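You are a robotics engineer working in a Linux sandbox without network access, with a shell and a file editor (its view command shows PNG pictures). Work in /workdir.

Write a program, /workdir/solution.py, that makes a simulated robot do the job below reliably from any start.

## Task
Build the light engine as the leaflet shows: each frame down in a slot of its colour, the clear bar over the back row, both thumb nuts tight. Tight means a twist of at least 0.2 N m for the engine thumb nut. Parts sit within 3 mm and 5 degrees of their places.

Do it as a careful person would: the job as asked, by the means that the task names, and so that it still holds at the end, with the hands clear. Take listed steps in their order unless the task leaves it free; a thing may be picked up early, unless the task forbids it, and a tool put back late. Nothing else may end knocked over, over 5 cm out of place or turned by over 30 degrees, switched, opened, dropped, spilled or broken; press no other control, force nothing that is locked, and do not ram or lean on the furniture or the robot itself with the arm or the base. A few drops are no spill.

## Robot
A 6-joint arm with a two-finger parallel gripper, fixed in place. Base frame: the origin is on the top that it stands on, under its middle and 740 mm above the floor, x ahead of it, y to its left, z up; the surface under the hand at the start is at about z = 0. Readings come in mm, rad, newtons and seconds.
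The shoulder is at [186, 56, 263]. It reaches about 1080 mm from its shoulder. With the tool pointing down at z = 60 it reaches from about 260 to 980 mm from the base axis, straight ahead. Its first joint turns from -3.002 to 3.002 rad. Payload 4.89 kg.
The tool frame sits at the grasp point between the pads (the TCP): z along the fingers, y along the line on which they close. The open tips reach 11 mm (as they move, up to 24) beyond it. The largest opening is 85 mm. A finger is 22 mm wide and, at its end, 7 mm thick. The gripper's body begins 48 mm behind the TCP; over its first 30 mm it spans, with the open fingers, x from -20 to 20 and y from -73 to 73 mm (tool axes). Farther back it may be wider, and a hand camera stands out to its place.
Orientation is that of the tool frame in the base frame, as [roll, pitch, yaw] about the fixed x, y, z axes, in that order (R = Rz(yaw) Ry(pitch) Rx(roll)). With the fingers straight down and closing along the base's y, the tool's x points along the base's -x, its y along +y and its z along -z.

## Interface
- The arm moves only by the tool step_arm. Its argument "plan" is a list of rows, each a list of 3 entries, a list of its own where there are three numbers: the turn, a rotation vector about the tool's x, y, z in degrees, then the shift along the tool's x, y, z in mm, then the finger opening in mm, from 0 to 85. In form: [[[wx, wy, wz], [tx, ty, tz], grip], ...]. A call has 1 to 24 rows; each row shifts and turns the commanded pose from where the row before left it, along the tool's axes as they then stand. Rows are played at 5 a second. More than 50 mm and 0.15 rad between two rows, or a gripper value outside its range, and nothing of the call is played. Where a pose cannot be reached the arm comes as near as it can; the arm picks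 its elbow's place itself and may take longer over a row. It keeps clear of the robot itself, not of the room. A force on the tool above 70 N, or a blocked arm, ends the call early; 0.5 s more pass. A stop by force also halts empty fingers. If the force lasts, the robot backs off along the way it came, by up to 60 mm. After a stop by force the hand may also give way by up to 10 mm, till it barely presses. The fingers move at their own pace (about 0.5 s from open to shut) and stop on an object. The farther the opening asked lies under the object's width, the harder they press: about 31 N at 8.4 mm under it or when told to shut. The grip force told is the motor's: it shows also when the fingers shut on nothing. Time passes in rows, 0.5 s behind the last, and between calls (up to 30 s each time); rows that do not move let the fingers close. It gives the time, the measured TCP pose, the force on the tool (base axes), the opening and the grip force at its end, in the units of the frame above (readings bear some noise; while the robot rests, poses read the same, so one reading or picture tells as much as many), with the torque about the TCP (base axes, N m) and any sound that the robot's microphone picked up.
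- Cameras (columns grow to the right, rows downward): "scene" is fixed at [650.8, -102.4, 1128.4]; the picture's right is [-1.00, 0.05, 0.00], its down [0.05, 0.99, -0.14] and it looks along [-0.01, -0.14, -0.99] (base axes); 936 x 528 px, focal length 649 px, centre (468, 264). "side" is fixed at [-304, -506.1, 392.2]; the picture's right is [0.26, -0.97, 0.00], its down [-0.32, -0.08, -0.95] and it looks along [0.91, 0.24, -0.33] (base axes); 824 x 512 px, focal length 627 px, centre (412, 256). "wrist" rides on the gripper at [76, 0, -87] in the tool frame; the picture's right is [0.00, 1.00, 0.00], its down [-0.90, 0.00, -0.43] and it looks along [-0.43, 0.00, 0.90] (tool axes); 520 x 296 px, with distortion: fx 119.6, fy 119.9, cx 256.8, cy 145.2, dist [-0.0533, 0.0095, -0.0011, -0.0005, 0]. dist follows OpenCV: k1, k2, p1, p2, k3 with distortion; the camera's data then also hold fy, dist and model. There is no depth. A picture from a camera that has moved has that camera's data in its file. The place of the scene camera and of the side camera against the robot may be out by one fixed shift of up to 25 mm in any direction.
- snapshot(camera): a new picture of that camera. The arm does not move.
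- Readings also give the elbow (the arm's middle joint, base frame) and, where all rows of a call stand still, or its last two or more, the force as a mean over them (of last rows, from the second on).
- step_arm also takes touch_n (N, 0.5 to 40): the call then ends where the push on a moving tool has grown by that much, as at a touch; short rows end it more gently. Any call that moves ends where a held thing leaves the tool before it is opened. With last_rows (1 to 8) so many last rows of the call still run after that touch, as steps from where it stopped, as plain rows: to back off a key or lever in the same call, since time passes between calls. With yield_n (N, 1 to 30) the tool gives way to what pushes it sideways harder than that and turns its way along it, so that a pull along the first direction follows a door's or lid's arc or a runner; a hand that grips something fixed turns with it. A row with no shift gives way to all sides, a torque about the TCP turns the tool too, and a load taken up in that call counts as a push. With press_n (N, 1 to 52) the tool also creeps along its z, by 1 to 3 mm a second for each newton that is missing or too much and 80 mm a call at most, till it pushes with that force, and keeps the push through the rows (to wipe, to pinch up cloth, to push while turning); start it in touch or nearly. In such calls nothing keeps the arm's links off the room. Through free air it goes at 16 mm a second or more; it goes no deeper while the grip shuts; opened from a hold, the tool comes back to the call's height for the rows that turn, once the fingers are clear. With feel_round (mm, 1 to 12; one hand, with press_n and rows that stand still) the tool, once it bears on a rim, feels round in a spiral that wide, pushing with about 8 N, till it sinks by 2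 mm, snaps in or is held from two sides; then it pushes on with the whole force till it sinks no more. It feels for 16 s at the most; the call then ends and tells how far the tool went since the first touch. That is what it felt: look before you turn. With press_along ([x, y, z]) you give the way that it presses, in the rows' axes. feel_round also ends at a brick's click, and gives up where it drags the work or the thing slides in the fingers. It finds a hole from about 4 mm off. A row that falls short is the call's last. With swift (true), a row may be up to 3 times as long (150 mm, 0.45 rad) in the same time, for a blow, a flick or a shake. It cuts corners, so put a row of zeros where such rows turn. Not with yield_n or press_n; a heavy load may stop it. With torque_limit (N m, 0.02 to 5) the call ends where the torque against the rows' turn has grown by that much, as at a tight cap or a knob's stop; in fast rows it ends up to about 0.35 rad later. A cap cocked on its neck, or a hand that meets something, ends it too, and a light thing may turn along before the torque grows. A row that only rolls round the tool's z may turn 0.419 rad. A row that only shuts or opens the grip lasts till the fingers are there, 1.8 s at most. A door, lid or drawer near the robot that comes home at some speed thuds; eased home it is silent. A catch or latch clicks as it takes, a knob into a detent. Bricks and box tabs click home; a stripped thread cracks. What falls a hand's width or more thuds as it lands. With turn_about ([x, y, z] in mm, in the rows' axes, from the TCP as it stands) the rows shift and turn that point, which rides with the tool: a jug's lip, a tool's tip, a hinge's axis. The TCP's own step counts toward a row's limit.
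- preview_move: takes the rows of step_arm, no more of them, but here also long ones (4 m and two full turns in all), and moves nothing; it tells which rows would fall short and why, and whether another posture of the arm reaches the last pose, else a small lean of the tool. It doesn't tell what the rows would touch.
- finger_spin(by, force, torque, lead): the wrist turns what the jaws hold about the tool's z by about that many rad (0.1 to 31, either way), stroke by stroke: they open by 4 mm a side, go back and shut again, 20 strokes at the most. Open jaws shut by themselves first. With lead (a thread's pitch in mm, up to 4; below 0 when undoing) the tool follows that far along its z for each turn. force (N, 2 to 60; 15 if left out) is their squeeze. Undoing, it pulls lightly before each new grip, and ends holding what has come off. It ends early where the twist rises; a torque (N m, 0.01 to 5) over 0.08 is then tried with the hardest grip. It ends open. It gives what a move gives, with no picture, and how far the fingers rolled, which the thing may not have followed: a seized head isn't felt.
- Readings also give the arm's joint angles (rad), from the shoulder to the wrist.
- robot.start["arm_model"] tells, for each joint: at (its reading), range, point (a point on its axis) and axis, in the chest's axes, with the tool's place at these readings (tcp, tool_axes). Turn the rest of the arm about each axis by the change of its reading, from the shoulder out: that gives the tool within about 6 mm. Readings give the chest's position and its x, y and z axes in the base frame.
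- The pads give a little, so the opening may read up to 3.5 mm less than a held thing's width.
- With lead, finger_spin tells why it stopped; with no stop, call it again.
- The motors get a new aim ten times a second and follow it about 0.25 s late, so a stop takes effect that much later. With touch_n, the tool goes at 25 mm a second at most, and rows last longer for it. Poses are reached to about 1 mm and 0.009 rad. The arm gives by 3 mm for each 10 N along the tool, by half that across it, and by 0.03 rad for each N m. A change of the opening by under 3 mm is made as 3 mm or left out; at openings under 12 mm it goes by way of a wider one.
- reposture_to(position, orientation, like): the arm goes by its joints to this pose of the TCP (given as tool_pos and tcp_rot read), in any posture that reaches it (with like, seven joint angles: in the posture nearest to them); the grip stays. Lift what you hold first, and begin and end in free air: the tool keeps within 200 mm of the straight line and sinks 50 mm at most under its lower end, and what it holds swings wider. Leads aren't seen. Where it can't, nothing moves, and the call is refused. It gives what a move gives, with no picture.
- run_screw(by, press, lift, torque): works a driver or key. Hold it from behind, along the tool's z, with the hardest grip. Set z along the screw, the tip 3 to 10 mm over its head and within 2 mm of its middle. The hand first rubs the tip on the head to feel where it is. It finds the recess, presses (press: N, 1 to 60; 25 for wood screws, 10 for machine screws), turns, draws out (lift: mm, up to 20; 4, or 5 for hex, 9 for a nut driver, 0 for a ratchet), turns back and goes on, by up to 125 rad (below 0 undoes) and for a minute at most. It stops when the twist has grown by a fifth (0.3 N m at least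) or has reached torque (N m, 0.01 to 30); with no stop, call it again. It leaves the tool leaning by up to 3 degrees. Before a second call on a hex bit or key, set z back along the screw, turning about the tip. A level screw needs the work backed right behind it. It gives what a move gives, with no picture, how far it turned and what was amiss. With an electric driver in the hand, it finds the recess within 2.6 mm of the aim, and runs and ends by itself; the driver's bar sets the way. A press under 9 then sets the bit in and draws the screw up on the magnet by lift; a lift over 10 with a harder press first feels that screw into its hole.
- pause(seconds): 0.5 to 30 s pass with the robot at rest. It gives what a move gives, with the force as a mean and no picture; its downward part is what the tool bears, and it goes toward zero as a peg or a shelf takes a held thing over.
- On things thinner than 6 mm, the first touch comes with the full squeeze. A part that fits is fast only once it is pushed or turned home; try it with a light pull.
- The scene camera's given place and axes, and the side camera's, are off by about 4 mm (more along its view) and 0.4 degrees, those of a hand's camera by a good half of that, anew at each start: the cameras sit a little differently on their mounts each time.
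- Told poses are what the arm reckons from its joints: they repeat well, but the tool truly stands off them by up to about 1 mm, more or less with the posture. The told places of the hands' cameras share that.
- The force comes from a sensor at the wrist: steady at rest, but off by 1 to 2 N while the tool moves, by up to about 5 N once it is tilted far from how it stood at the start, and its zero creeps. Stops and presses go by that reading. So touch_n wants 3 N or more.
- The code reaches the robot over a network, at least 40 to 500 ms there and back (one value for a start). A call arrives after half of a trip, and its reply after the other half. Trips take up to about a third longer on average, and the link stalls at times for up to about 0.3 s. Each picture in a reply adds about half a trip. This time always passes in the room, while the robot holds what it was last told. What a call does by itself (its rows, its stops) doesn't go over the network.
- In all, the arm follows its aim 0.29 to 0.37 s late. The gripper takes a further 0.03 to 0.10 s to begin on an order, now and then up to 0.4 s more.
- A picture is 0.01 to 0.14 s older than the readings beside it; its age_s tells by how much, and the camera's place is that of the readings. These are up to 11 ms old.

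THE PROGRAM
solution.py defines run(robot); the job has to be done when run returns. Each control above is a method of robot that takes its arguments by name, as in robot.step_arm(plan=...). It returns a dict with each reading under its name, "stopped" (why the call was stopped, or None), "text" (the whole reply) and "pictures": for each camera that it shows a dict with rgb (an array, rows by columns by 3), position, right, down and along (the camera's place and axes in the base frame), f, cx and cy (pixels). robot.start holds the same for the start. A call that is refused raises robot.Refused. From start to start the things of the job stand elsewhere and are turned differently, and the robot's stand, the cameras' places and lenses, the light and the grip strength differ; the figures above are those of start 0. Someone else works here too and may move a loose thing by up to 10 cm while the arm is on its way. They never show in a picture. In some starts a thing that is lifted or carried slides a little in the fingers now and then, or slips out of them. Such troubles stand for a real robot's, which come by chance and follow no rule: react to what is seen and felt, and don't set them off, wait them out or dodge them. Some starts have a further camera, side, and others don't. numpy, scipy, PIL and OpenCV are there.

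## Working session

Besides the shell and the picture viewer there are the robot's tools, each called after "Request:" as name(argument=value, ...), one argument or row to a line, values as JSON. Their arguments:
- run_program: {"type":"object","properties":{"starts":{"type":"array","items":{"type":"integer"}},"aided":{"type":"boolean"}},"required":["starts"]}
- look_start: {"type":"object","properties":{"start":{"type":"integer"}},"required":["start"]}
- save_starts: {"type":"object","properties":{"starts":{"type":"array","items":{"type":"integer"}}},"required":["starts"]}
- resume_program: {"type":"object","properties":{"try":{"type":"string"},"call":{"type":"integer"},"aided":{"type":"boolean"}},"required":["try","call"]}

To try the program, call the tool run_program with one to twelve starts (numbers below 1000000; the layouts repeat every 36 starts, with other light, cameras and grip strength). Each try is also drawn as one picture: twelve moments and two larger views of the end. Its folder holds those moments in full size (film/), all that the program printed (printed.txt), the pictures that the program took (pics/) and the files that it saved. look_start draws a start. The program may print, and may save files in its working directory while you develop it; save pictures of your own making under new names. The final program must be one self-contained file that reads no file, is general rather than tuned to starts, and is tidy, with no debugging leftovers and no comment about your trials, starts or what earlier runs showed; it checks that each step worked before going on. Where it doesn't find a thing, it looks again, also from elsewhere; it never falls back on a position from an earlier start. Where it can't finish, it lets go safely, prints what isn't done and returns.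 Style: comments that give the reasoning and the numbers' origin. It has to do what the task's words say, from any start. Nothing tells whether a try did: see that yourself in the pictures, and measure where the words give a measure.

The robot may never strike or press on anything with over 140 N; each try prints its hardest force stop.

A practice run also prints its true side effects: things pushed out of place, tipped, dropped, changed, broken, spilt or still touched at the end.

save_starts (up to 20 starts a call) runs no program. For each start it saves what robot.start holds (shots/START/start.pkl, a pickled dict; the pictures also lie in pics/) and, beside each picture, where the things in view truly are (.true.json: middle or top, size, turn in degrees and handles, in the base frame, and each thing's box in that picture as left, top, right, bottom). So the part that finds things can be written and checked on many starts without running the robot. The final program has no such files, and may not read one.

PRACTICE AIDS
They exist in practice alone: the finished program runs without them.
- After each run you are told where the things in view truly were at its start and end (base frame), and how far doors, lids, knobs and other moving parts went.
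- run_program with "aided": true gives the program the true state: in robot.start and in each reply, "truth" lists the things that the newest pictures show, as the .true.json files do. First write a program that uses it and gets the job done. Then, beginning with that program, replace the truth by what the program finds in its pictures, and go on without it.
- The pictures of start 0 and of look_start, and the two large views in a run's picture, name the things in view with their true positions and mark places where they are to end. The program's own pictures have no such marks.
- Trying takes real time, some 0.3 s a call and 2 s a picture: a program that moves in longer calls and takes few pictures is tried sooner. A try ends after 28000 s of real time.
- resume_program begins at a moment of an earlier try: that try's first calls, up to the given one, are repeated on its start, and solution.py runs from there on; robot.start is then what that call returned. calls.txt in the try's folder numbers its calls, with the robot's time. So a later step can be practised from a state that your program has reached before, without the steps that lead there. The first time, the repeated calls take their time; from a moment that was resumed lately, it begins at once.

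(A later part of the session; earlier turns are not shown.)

```bash
cd /workdir; ls -la; ls src runs v | head -120; cat src/vision.py
```

```text
total 109932
drwxr-xr-x  8 agent agent      4096 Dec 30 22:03 .
drwxr-xr-x 22 root  root       4096 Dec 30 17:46 ..
-rw-r--r--  1 agent agent      2221 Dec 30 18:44 base_x.py
-rw-r--r--  1 agent agent       358 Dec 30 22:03 cal12.pkl
-rw-r--r--  1 agent agent     12758 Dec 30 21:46 eng_scene.pkl
-rw-r--r--  1 agent agent 112436612 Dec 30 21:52 fit1.pkl
-rw-r--r--  1 agent agent       772 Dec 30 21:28 geo.py
-rw-r--r--  1 agent agent      2203 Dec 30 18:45 leaf.py
-rw-r--r--  1 agent agent      4561 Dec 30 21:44 model0.py
-rw-r--r--  1 agent agent      2685 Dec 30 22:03 model1.py
-rw-r--r--  1 agent agent       631 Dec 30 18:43 mont.py
-rw-r--r--  1 agent agent     11732 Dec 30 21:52 obs.pkl
drwxr-xr-x  2 agent agent      4096 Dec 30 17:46 pics
drwxr-xr-x  7 agent agent      4096 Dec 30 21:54 runs
-rw-r--r--  1 agent agent      2084 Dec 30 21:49 shapefit.py
drwxr-xr-x 41 agent agent      4096 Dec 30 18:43 shots
-rw-r--r--  1 agent agent      3577 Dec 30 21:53 solution.py
drwxr-xr-x  2 agent agent      4096 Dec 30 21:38 src
drwxr-xr-x  3 agent agent      4096 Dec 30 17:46 start0
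-rw-r--r--  1 agent agent       525 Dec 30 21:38 t1.py
-rw-r--r--  1 agent agent       619 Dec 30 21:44 t2.py
-rw-r--r--  1 agent agent       914 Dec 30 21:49 t3.py
-rw-r--r--  1 agent agent      1348 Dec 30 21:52 t4.py
-rw-r--r--  1 agent agent       588 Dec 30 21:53 t5.py
-rw-r--r--  1 agent agent       498 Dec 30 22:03 t6.py
-rw-r--r--  1 agent agent       436 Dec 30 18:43 tt.py
drwxr-xr-x  2 agent agent      4096 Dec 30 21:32 v
runs:
003_start12
004_start12
005_start12
006_start12
007_start12

src:
vision.py

v:
a.png
leaf.png
m0.png
m1.png
m2.png
m3.png
import numpy as np
import cv2
from scipy.spatial.transform import Rotation


def rot(vector):
    return cv2.Rodrigues(np.asarray(vector, float))[0]


def rot_z(degrees):
    return rot([0, 0, np.radians(degrees)])


def pose(p=(0, 0, 0), R=None):
    T = np.eye(4)
    T[:3, 3] = p
    if R is not None:
        T[:3, :3] = R
    return T


def flat(x, y, z=0.0, yaw=0.0):
    return pose((x, y, z), rot_z(yaw))


def inv(T):
    return pose(-T[:3, :3].T @ T[:3, 3], T[:3, :3].T)


def apply(T, X):
    return np.asarray(X, float) @ T[:3, :3].T + T[:3, 3]


def yaw_of(T):
    return np.degrees(np.arctan2(T[1, 0], T[0, 0]))


def nudged(T, d):
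    return T @ pose(d[:3], rot(d[3:]))


def offset(A, B):
    D = inv(A) @ B
    return np.r_[D[:3, 3], Rotation.from_matrix(D[:3, :3]).as_rotvec()]


class Solid:
    def __init__(self, paint, T, size, round_=False):
        self.paint, self.T, self.half, self.round = paint, T, np.array(size, float) / 2, round_


def box(paint, x, y, z):
    lo, hi = np.array([x, y, z], float).T
    return Solid(paint, pose((lo + hi) / 2), np.abs(hi - lo))


def disc(paint, x, y, z, diameter):
    return Solid(paint, pose((x, y, (z[0] + z[1]) / 2)), (diameter, diameter, z[1] - z[0]), True)


def placed(T, solids):
    return [Solid(s.paint, T @ s.T, 2 * s.half, s.round) for s in solids]


HULL = np.array([[x, y, z] for x in (-1, 0, 1) for y in (-1, 0, 1) for z in (-1, 0, 1)], float)


class View:
    _rays = {}

    def __init__(self, picture):
        self.rgb = picture['rgb'].astype(np.float32)
        self.h, self.w = self.rgb.shape[:2]
        axes = np.array([picture[k] for k in ('right', 'down', 'along')], float).T
        self.T = pose(picture['position'], Rotation.from_matrix(axes).as_matrix())
        self.f = np.array([picture['f'], picture.get('fy', picture['f'])], float)
        self.c = np.array([picture['cx'], picture['cy']], float)
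        self.dist = np.array(picture.get('dist', np.zeros(5)), float)
        self.valid = np.ones((self.h, self.w), np.float32)

    def pixels(self, C):
        z = np.maximum(C[..., 2], 1.0)
        x, y = C[..., 0] / z, C[..., 1] / z
        k1, k2, p1, p2, k3 = self.dist
        r2 = np.minimum(x * x + y * y, 9.0)
        k = 1 + r2 * (k1 + r2 * (k2 + r2 * k3))
        return np.stack([x * k + 2 * p1 * x * y + p2 * (r2 + 2 * x * x),
                         y * k + 2 * p2 * x * y + p1 * (r2 + 2 * y * y)], -1) * self.f + self.c

    def project(self, X):
        return self.pixels(apply(inv(self.T), X))

    def rays(self, fine):
        key = (self.w, self.h, fine, *self.f, *self.c, *self.dist)
        if key not in View._rays:
            u, v = np.meshgrid((np.arange(self.w * fine) + 0.5) / fine - 0.5,
                               (np.arange(self.h * fine) + 0.5) / fine - 0.5)
            x, y = (u - self.c[0]) / self.f[0], (v - self.c[1]) / self.f[1]
            if self.dist.any():
                for _ in range(25):
                    miss = (np.dstack([u, v]) - self.pixels(np.dstack([x, y, np.ones_like(x)]))) / self.f
                    x, y = x + 0.8 * miss[..., 0], y + 0.8 * miss[..., 1]
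            View._rays[key] = (x.astype(np.float32), y.astype(np.float32))
        return View._rays[key]

    def window(self, T, solids, margin):
        X = np.concatenate([apply(T @ s.T, HULL * s.half) for s in solids])
        uv = self.project(X)
        lo = np.clip(np.floor(uv.min(0) - margin), 0, [self.w, self.h]).astype(int)
        hi = np.clip(np.ceil(uv.max(0) + margin + 1), 0, [self.w, self.h]).astype(int)
        return lo[0], lo[1], hi[0], hi[1]


def cast(solid, origin, d):
    hx, hy, hz = solid.half.astype(np.float32)
    with np.errstate(divide='ignore', invalid='ignore'):
        def slab(k, h):
            a, b = (-h - origin[k]) / d[k], (h - origin[k]) / d[k]
            return np.minimum(a, b), np.maximum(a, b)
        z_in, z_out = slab(2, hz)
        if solid.round:
            a = d[0] * d[0] + d[1] * d[1]
            side = origin[0] * d[1] - origin[1] * d[0]
            mid = -(origin[0] * d[0] + origin[1] * d[1]) / a
            reach = np.sqrt(hx * hx * a - side * side) / a
            near, far = np.maximum(mid - reach, z_in), np.minimum(mid + reach, z_out)
            face = np.where(z_in >= near, 2, 0)
        else:
            (x_in, x_out), (y_in, y_out) = slab(0, hx), slab(1, hy)
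            near = np.maximum(np.maximum(x_in, y_in), z_in)
            far = np.minimum(np.minimum(x_out, y_out), z_out)
            face = np.where(z_in >= near, 2, np.where(y_in >= near, 1, 0))
        return near, (near < far) & (near > 0), face


def render(view, bodies, window, fine):
    x0, y0, x1, y1 = window
    rx, ry = (r[y0 * fine:y1 * fine, x0 * fine:x1 * fine] for r in view.rays(fine))
    depth = np.full(rx.shape, 1e5, np.float32)
    label = np.zeros(rx.shape, np.int32)
    faces = {(-1, 'table', 2): 0}
    to_camera = inv(view.T)
    for number, (T, solids) in enumerate(bodies):
        if not solids:
            continue
        poses = to_camera @ T @ np.array([s.T for s in solids])
        hulls = (HULL * np.array([s.half for s in solids])[:, None]) @ poses[:, :3, :3].transpose(0, 2, 1) + poses[:, None, :3, 3]
        uv = (view.pixels(hulls) + 0.5 - [x0, y0]) * fine
        los = np.clip(uv.min(1) - fine, 0, rx.shape[::-1]).astype(int)
        his = np.clip(uv.max(1) + fine + 1, 0, rx.shape[::-1]).astype(int)
        for s, M, lo, hi in zip(solids, poses, los, his):
            if lo[0] >= hi[0] or lo[1] >= hi[1]:
                continue
            part = np.s_[lo[1]:hi[1], lo[0]:hi[0]]
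            R = M[:3, :3].astype(np.float32)
            d = [R[0, k] * rx[part] + R[1, k] * ry[part] + R[2, k] for k in range(3)]
            near, hit, face = cast(s, (-M[:3, :3].T @ M[:3, 3]).astype(np.float32), d)
            hit &= near < depth[part]
            if hit.any():
                sides = (0, 0, 2) if s.paint.endswith('.') else (0, 1, 2)
                codes = np.array([faces.setdefault((number, s.paint, k), len(faces)) for k in sides])
                np.copyto(depth[part], near, where=hit)
                np.copyto(label[part], codes[face], where=hit)
    return label, depth, list(faces), (rx, ry)


def blur(image, sigma):
    return cv2.GaussianBlur(image, (0, 0), sigma, borderType=cv2.BORDER_REPLICATE)


def smooth(image, cell):
    h, w = image.shape[:2]
    small = cv2.resize(image, (max(1, w // cell), max(1, h // cell)), interpolation=cv2.INTER_AREA)
    return cv2.resize(blur(small, 1.0), (w, h), interpolation=cv2.INTER_LINEAR)


class Match:
    def __init__(self, view, bodies, window, fine=3, soften=0.0, sharp=0.9):
        self.view, self.bodies, self.window, self.fine = view, bodies, window, fine
        x0, y0, x1, y1 = window
        h, w = y1 - y0, x1 - x0
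        self.label, self.depth, self.faces, self.rays = render(view, bodies, window, fine)
        self.sigma = float(np.hypot(sharp, soften))
        self.image = view.rgb[y0:y1, x0:x1]
        valid = view.valid[y0:y1, x0:x1]
        if soften:
            self.image, valid = blur(self.image, soften), np.clip(5 * blur(valid, soften) - 4, 0, 1)
        self.cell = (np.arange(h * fine)[:, None] // fine) * w + np.arange(w * fine) // fine
        n = len(self.faces)
        cover = np.bincount((self.label * (h * w) + self.cell).ravel(), minlength=n * h * w)
        cover = cover.astype(np.float32).reshape(n, h, w) / fine ** 2
        self.cover = cover = np.array([blur(c, self.sigma) for c in cover])
        A, I = cover.reshape(n, -1), self.image.reshape(-1, 3)
        self.area = A @ valid.ravel()
        weight = valid
        for _ in range(2):
            Aw = A * weight.ravel()
            mean = Aw @ I / (Aw.sum(1)[:, None] + 1e-6)
            self.colours = np.linalg.solve(Aw @ A.T + 0.3 * np.eye(n), Aw @ I + 0.3 * mean).astype(np.float32)
            miss = self.image - (A.T @ self.colours).reshape(h, w, 3)
            weight = valid / (1 + (miss ** 2).sum(2) / 60 ** 2)
        self.shade = {}
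        for k in np.flatnonzero(self.area > 100):
            inner = (cover[k] ** 4 * weight)[..., None]
            self.shade[k] = smooth(inner * miss, 4) / (smooth(inner, 4)[..., None] + 0.02)
        for k, shade in self.shade.items():
            miss = miss - cover[k][..., None] * shade
        self.miss, self.valid = miss, valid
        self.weight = valid / (1 + blur((miss ** 2).sum(2), 1.0) / 30 ** 2)

    def slopes(self, body=None):
        h, w = self.weight.shape
        owner = np.array([f[0] for f in self.faces])
        out = np.zeros((6, 3, h * w), np.float32)
        for axis, (one, two) in enumerate(((np.s_[:, :-1], np.s_[:, 1:]), (np.s_[:-1], np.s_[1:]))):
            edge = self.label[one] != self.label[two]
            a, b = self.label[one][edge], self.label[two][edge]
            first = self.depth[one][edge] < self.depth[two][edge]
            front = owner[np.where(first, a, b)]
            z = np.minimum(self.depth[one][edge], self.depth[two][edge])
            C = np.stack([self.rays[0][one][edge] * z, self.rays[1][one][edge] * z, z], 1).astype(float)
            cells = self.cell[one][edge], self.cell[two][edge]
            jump = self.colours[b] - self.colours[a]
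            for k, shade in self.shade.items():
                jump += ((b == k) * 1.0 - (a == k))[:, None] * shade.reshape(-1, 3)[cells[0]]
            if body is None:
                M, sign = np.eye(4), -1.0
            else:
                M, sign = inv(self.view.T) @ self.bodies[body][0], 1.0 * (front == body)
            base = self.view.pixels(C)[:, axis]
            grad = np.stack([self.view.pixels(C + 0.01 * M[:3, k])[:, axis] - base for k in range(3)], 1) / 0.01
            flow = np.c_[grad, np.cross(apply(inv(M), C), grad)] * np.reshape(sign, (-1, 1))
            for k in range(6):
                for c in range(3):
                    value = -flow[:, k] * jump[:, c] / (2 * self.fine)
                    out[k, c] += np.bincount(cells[0], value, h * w) + np.bincount(cells[1], value, h * w)
        return blur(np.ascontiguousarray(out.reshape(18, h, w).transpose(1, 2, 0)), self.sigma).reshape(h, w, 6, 3)

    def normal(self, body=None):
        J = self.slopes(body).transpose(0, 1, 3, 2).reshape(-1, 6).astype(float)
        Jw = J * np.repeat(self.weight.ravel(), 3)[:, None] / 30 ** 2
        return Jw.T @ J, Jw.T @ self.miss.ravel()
```

```bash
cd /workdir; cat model0.py; echo ------; cat model1.py; echo ------; cat shapefit.py; echo -----; cat base_x.py; echo ----; cat tt.py; cat mont.py; cat geo.py
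```

```text
import sys; sys.path.insert(0,'/workdir/src')
from vision import *
PAR=dict(px=177.,py=101.,pz=3.,dx=172.,dy0=-32.,dy1=98.,dz=10.,lx0=-88.,lx1=-18.,ly0=-96.,
 tx0=28.,tx1=136.,ty0=-80.,ty1=-50.,row0=76.,row1=38.,rowg=36.,row2=2.,
 xa=-129.,xb=-93.,xc=-54.,xd=24.,x1=60.,x2=86.,x3=112.,x4=138.,side=34.,post0=-162.,post1=163.,postd=16.,postz=51.,studd=6.,studz=68.,
 gin=19.,gout=22.,glip=15.,gw=4.,gwo=7.,gz=30.,pl=15.,pw=6.,
 fx=113.,fin=21.,fout=24.,flip=18.,fw=7.,fwo=10.,fz=28.,
 qin=16.,qout=19.,qlip=9.,qz=18.,
 ly=-35.,lin=27.,lout=30.,llip=23.,lw=3.,lwo=6.,lz=34.)
def channels(a,b,lip,w,wo,z):
    out=[]
    for s in (-1,1):
        out+=[box('guide.',(s*a,s*b),(-wo,wo),z)]+[box('guide.',(s*lip,s*a),(t*w,t*wo),z) for t in (-1,1)]
    return out
def slots(p):
    g=type('o',(),p)
    return [('red',g.xc-g.side,g.row2,90),('green',g.xc,g.rowg,0),('blue',g.xc+g.side,g.row2,90),('brown',g.xa,g.row0,45),('brown',g.xa,g.row2,-45),('brown',g.xd,g.row2,45),
      ('yellow',g.xd,g.row0,45),('purple',g.xc,g.row0,45),('orange',g.xa,g.row1,0),('orange',g.xb,g.row0,90),('teal',g.x1,g.row0,90),('pink',g.x2,g.row0,90),('white',g.x3,g.row0,90),('white',g.x4,g.row0,90)]
def engine(p):
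    g=type('o',(),p)
    S=[box('plate',(-g.px,g.px),(-g.py,g.py),(0,g.pz)),box('deck',(-g.dx,g.dx),(g.dy0,g.dy1),(g.pz,g.dz)),box('deck',(g.lx0,g.lx1),(g.ly0,g.dy0),(g.pz,g.dz)),box('label.',(g.tx0,g.tx1),(g.ty0,g.ty1),(0,g.pz+.2))]
    for c,x,y,a in slots(p):
        S+=placed(flat(x,y,0,a),[box(c+'.',(-g.pl,g.pl),(-g.pw,g.pw),(5,g.dz+.2))]+channels(g.gin,g.gout,g.glip,g.gw,g.gwo,(g.dz,g.gz)))
    S+=placed(flat(g.fx,g.row2),channels(g.fin,g.fout,g.flip,g.fw,g.fwo,(g.dz,g.fz)))
    S+=placed(flat(g.xc,g.row2),channels(g.qin,g.qout,g.qlip,g.qin,g.qout,(g.dz,g.qz)))
    S+=placed(flat(g.xc,g.ly),channels(g.lin,g.lout,g.llip,g.lw,g.lwo,(g.dz,g.lz)))
    for x in (g.post0,g.post1): S+=[disc('guide.',x,g.row0,(g.dz,g.postz),g.postd),disc('stud',x,g.row0,(g.postz,g.studz),g.studd)]
    return S
def finger_mask(v):
    m=np.ones((v.h,v.w),np.float32)
    cv2.fillPoly(m,[np.array([(30,296),(140,195),(170,186),(200,158),(220,158),(220,195),(205,220),(305,220),(292,195),(292,158),(312,158),(342,186),(375,195),(485,296)])],0)
    return m
def show(M,f=3):
    im=np.clip(np.hstack([M.image,M.image-M.miss,128+2*M.miss*M.valid[...,None]]),0,255).astype(np.uint8)[:,:,::-1]
    return cv2.resize(im,None,fx=f,fy=f,interpolation=cv2.INTER_CUBIC)
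def fitcam(v,bodies,win,steps=(3,3,2,2,1,1,0,0,0),sharp=0.9):
    for s in steps:
        M=Match(v,bodies,win,2 if s>1 else 3,s,sharp); H,g=M.normal()
        v.T=nudged(v.T,np.linalg.solve(H+np.diag([1e-3]*3+[1e3]*3),g))
    return M
PAINT={'table':(150,175,152),'plate':(140,140,146),'deck':(98,98,101),'label':(185,185,178),'guide':(28,29,28),'stud':(120,120,120),
 'red':(150,42,42),'green':(48,105,58),'blue':(48,68,135),'brown':(80,60,54),'yellow':(195,160,55),'purple':(95,55,140),'orange':(195,100,45),'teal':(55,135,138),'pink':(190,115,145),'white':(190,190,188)}
def plan_view(v,x,y,z,step):
    gx,gy=np.meshgrid(np.arange(x[0],x[1],step),np.arange(y[0],y[1],step))
    return np.dstack([gx,gy,np.full(gx.shape,float(z))])
def sample(v,X,img=None):
    uv=v.project(X).astype(np.float32)
    return cv2.remap(v.rgb if img is None else img,uv[...,0],uv[...,1],cv2.INTER_LINEAR)
def top_template(solids,half,step):
    gx,gy=np.meshgrid(np.arange(-half[0],half[0]+.1,step/3.),np.arange(-half[1],half[1]+.1,step/3.))
    im=np.zeros(gx.shape+(3,),np.float32);im[:]=PAINT['table']
    for s in sorted(solids,key=lambda s:s.T[2,3]+s.half[2]):
        L=apply(inv(s.T),np.dstack([gx,gy,0*gx]))
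        im[(abs(L[...,0])<s.half[0])&(abs(L[...,1])<s.half[1])]=PAINT[s.paint.strip('.')]
    return blur(im,2)[::3,::3]
def find_engine(v,E):
    step=4.;tp=top_template(E,(188,112),step);best=(-1,)
    g=np.arange(-640,641,step);gx,gy=np.meshgrid(g,g);src=blur(v.rgb,1.0)
    for a in range(0,360,4):
        T=flat(550,-150,10,a)
        im=sample(v,apply(T,np.dstack([gx,gy,0*gx])),src)
        _,m,_,(i,j)=cv2.minMaxLoc(cv2.matchTemplate(im,tp,cv2.TM_CCOEFF_NORMED))
        if m>best[0]: best=(m,T@flat(g[i]+188,g[j]+112,-10))
    return best
def fitbody(v,bodies,win,steps=(4,4,3,3,2,2,1,1,0,0,0),dof=(0,1,5),sharp=0.9):
    dof=list(dof)
    for s in steps:
        M=Match(v,bodies,win,2 if s>1 else 3,s,sharp); H,g=M.normal(0)
        d=np.zeros(6); d[dof]=np.linalg.solve((H+np.diag([1e-3]*3+[1e1]*3))[np.ix_(dof,dof)],g[dof])
        bodies[0]=(nudged(bodies[0][0],d),bodies[0][1])
    return bodies[0][0],M
------
from shapefit import *
EP=dict(px=178.,py0=-100.,py1=102.,pz=3.5,dx=174.,dy0=-30.,dy1=100.,dz=10.,lx0=-88.,lx1=-16.,ly0=-96.,
 tx0=28.,tx1=138.,ty0=-77.5,ty1=-47.,postd=15.,postz=50.5,studd=5.,studz=69.,rowg=34.,side=34.,
 gin=19.,gout=21.3,glip=14.6,gw=3.7,gwo=6.1,gz=31.,pl=13.8,pw=6.1,
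 fx=113.,fy=0.,fin=21.,fout=23.3,flip=16.7,fw=6.7,fwo=9.,fz=28.,qin=15.8,qout=18.4,qlip=7.7,qz=18.,
 ly=-36.,lin=27.,lout=29.6,llip=23.3,lw=3.5,lwo=6.2,lz=31.,post=164.,x1=60.,pitch=26.)
def slots1(g):
    return [('red',-52-g.side,0,90),('green',-52,g.rowg,0),('blue',-52+g.side,0,90),('brown',-128,76,45),('brown',-128,0,-45),('brown',24,0,45),
      ('yellow',24,76,45),('purple',-52,76,45),('orange',-128,38,0),('orange',-90,76,90)]+[(c,g.x1+g.pitch*i,76,90) for i,c in enumerate(['teal','pink','white','white'])]
def engine1(p):
    g=type('o',(),p)
    S=[box('plate',(-g.px,g.px),(g.py0,g.py1),(0,g.pz)),box('deck',(-g.dx,g.dx),(g.dy0,g.dy1),(g.pz,g.dz)),box('deck',(g.lx0,g.lx1),(g.ly0,g.dy0),(g.pz,g.dz)),box('label.',(g.tx0,g.tx1),(g.ty0,g.ty1),(0,g.pz+.2))]
    for c,x,y,a in slots1(g):
        Q=channels(g.gin,g.gout,g.glip,g.gw,g.gwo,(g.dz,g.gz))
        if a==45:
            Q+=[box(c+'.',(0,g.pl),(-g.pw,g.pw),(5,g.dz+.1))]+[Solid(c+'.',flat(-7,s*1.2,7.5,s*14),(15,6,5.2)) for s in (-1,1)]
        else: Q+=[box(c+'.',(-g.pl,g.pl),(-g.pw,g.pw),(5,g.dz+.1))]
        S+=placed(flat(x,y,0,a),Q)
    S+=placed(flat(g.fx,g.fy),channels(g.fin,g.fout,g.flip,g.fw,g.fwo,(g.dz,g.fz)))
    S+=placed(flat(-52,0),channels(g.qin,g.qout,g.qlip,g.qin,g.qout,(g.dz,g.qz)))
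    S+=placed(flat(-52,g.ly),channels(g.lin,g.lout,g.llip,g.lw,g.lwo,(g.dz,g.lz)))
    for x in (-g.post,g.post): S+=[disc('guide.',x,76,(g.dz,g.postz),g.postd),disc('stud',x,76,(g.postz,g.studz),g.studd)]
    return S
import pickle
from scipy.optimize import least_squares
def load12():
    return [pickle.load(open(f'runs/00{k}_start12/shots.pkl','rb')) for k in (4,5,7)]
def calib(obs,T,free=(0,1,2,5),verbose=True):
    free=list(free)
    def un(x):
        d=np.zeros(6);d[free]=x[6:];return d
    def res(x,ret=False):
        out=[]
        for T0,C,H in obs:
            d=offset(nudged(T,un(x))@C,nudged(T0,x[:6]))
            cov=np.linalg.inv(H)*9+np.diag([0.2**2]*3+[0.0007**2]*3)
            if ret:
                W=nudged(T0,x[:6])@inv(C); print(np.round(offset(nudged(T,un(x)),W)*[1,1,1,57.3,57.3,57.3],2))
            out.append(np.linalg.cholesky(np.linalg.inv(cov)).T@d)
        return np.r_[np.concatenate(out),x[:3]/3,x[3:6]/0.006]
    r=least_squares(res,np.zeros(6+len(free)),x_scale='jac');print(r.x.round(4),round(r.cost,1))
    if verbose: res(r.x,True)
    return r.x[:6],nudged(T,un(r.x))
------
from model0 import *
import multiprocessing as mp
cv2.setNumThreads(1)
def pred_with(M,bodies):
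    lab,dep,faces,_=render(M.view,bodies,M.window,M.fine)
    idx={f:i for i,f in enumerate(M.faces)}
    mapi=np.array([idx.get(f,idx.get((f[0],f[1],2),0)) for f in faces]); lab=mapi[lab]
    h,w=M.weight.shape
    ch=lab!=M.label
    a,b,cell=M.label[ch],lab[ch],M.cell[ch]
    jump=M.colours[b]-M.colours[a]
    for k,sh in M.shade.items(): jump+=((b==k)*1.0-(a==k))[:,None]*sh.reshape(-1,3)[cell]
    d=np.stack([np.bincount(cell,jump[:,c],h*w) for c in range(3)],1).reshape(h,w,3).astype(np.float32)/M.fine**2
    return blur(d,M.sigma)
def view_system(args):
    v,T,build,p,keys,sharp,soft,win=args
    S=build(p); win=win or v.window(T,S,5)
    M=Match(v,[(T,S)],win,3,soft,sharp)
    cols=[]
    for k in keys:
        q=dict(p);q[k]+=0.6;r=dict(p);r[k]-=0.6
        cols.append(((pred_with(M,[(T,build(q))])-pred_with(M,[(T,build(r))]))/1.2).ravel())
    J=np.c_[np.array(cols).T,M.slopes().transpose(0,1,3,2).reshape(-1,6)].astype(float)
    Jw=J*np.repeat(M.weight.ravel(),3)[:,None]/900
    return Jw.T@J,Jw.T@M.miss.ravel(),float(np.sqrt((M.miss**2*M.weight[...,None]).mean()))
def shapefit(views,build,p,keys,iters,priors=None,soft=0.5):
    # views: list of dict(v,T,sharp,prior(6) or None)
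    n=len(keys)
    for it in range(iters):
        with mp.Pool(2) as pool: R=pool.map(view_system,[(w['v'],w['T'],build,p,keys,w['sharp'],soft,w.get('win')) for w in views],1)
        N=n+6*len(views);H=np.zeros((N,N));g=np.zeros(N)
        for i,(h,gg,e) in enumerate(R):
            ix=np.r_[np.arange(n),n+6*i+np.arange(6)];H[np.ix_(ix,ix)]+=h;g[ix]+=gg
            H[ix[n:],ix[n:]]+=views[i].get('damp',[1e-3]*3+[1e3]*3)
        H[np.arange(n),np.arange(n)]+=0.3
        d=np.linalg.solve(H,g)
        for k,x in zip(keys,d): p[k]=round(p[k]+float(np.clip(x,-1.5,1.5)),2)
        for i,w in enumerate(views): w['v'].T=nudged(w['v'].T,d[n+6*i:n+6*i+6])
        print(it,np.round(np.mean([r[2] for r in R]),2),np.abs(d[:n]).max().round(2),flush=True)
    print(p)
    return p
-----
import numpy as np, cv2, pickle, time
from scipy.spatial.transform import Rotation as Rot
def Rof(r): return Rot.from_euler('xyz',r['tcp_rot']).as_matrix()
def down(yaw_deg,tilt=0):
    # tool x along yaw
    a=np.radians(yaw_deg)
    R=np.array([[np.cos(a),np.sin(a),0],[np.sin(a),-np.cos(a),0],[0,0,-1.]])
    return R@Rot.from_euler('y',tilt,degrees=True).as_matrix()
class A:
    def __init__(s,robot):
        s.r=robot; s.last=robot.start; s.g=85 if robot.start['width']>84 else robot.start['width']; s.shots=[]
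    @property
    def p(s): return np.array(s.last['tool_pos'],float)
    @property
    def R(s): return Rof(s.last)
    def rows(s,p,R,step=45,rot=0.14,p0=None,R0=None):
        p0=s.p if p0 is None else p0; R0=s.R if R0 is None else R0
        w=Rot.from_matrix(R0.T@R).as_rotvec(); d=np.array(p,float)-p0
        n=max(1,int(np.ceil(max(np.linalg.norm(d)/step,np.linalg.norm(w)/rot))))
        out=[]
        for i in range(n):
            Ri=R0@Rot.from_rotvec(w*i/n).as_matrix()
            out.append([list(np.degrees(w/n)),list(Ri.T@d/n),s.g])
        return out
    def call(s,rows,**k):
        t=time.time()
        s.last=s.r.step_arm(plan=rows,**k)
        L=s.last
        print('step',len(rows),k,'t',L['time'],'p',L['tool_pos'],'rot',L['tcp_rot'],'F',L['ft_force'],'T',L['torque'],'w',L['width'],L['finger_force'],'stop',L['stopped'],list(L.get('pictures',{})),round(time.time()-t,1))
        return s.last
    def go(s,p,R=None,step=45,rot=0.14,**k):
        R=s.R if R is None else R
        rows=s.rows(p,R,step,rot)
        while rows:
            s.call(rows[:24],**k); rows=rows[24:]
            if s.last['stopped']: break
        return s.last
    def grip(s,g):
        s.g=g; return s.call([[[0,0,0],[0,0,0],g]])
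    def snap(s,cam='wrist',tag=''):
        t=time.time()
        r=s.r.snapshot(camera=cam)
        P=dict(r['pictures'][cam]); P['tag']=tag; P['cam']=cam; P['tool_pos']=s.last['tool_pos']; P['tcp_rot']=s.last['tcp_rot'];P['width']=s.last['width']
        s.shots.append(P)
        print('snap',cam,tag,round(time.time()-t,1),[k for k in r if k!='pictures'] if len(s.shots)==1 else '')
        return P
    def save(s): pickle.dump(s.shots,open('shots.pkl','wb'))
----
import json,glob,pickle,numpy as np
def truth(s):
    out=[]
    for f in sorted(glob.glob(f'shots/{s}/pics/*.true.json')):
        for t in json.load(open(f))['things']:
            if not any(o['name']==t['name'] and o['centre']==t['centre'] for o in out): out.append(t)
    return out
def starts(): return sorted(int(p.split('/')[1]) for p in glob.glob('shots/*'))
def start(s): return pickle.load(open(f'shots/{s}/start.pkl','rb'))
import cv2,sys,numpy as np,os
def mont(files,out,cols=2,scale=1.0,labels=None):
    ims=[cv2.imread(f) if isinstance(f,str) else f for f in files]
    ims=[cv2.resize(i,None,fx=scale,fy=scale,interpolation=cv2.INTER_CUBIC if scale>1 else cv2.INTER_AREA) for i in ims]
    h=max(i.shape[0] for i in ims); w=max(i.shape[1] for i in ims)
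    rows=(len(ims)+cols-1)//cols
    M=np.zeros((rows*h,cols*w,3),np.uint8)
    for k,i in enumerate(ims):
        i=i.copy()
        if labels: cv2.putText(i,str(labels[k]),(5,22),0,0.7,(0,0,255),2)
        M[k//cols*h:k//cols*h+i.shape[0],k%cols*w:k%cols*w+i.shape[1]]=i
    cv2.imwrite(out,M)
import numpy as np, cv2
def project(P,X):
    X=np.asarray(X,float); d=X-np.asarray(P['position'])
    z=d@P['along']; x=d@P['right']/z; y=d@P['down']/z
    if 'dist' in P:
        k1,k2,p1,p2,k3=P['dist']; r2=x*x+y*y; f=1+r2*(k1+r2*(k2+r2*k3))
        x,y=x*f+2*p1*x*y+p2*(r2+2*x*x), y*f+p1*(r2+2*y*y)+2*p2*x*y
    return np.stack([P['f']*x+P['cx'],P.get('fy',P['f'])*y+P['cy']],-1)
def ortho(P,c,yaw,w,h,z,res=0.25):
    a=np.radians(yaw);u=np.array([np.cos(a),np.sin(a)]);v=np.array([-np.sin(a),np.cos(a)])
    gx,gy=np.meshgrid(np.arange(-w/2,w/2,res),-np.arange(-h/2,h/2,res))
    X=np.dstack([c[0]+gx*u[0]+gy*v[0],c[1]+gx*u[1]+gy*v[1],np.full_like(gx,z)])
    uv=project(P,X).astype(np.float32)-0.5
    return cv2.remap(P['rgb'],uv[...,0],uv[...,1],cv2.INTER_CUBIC)
```

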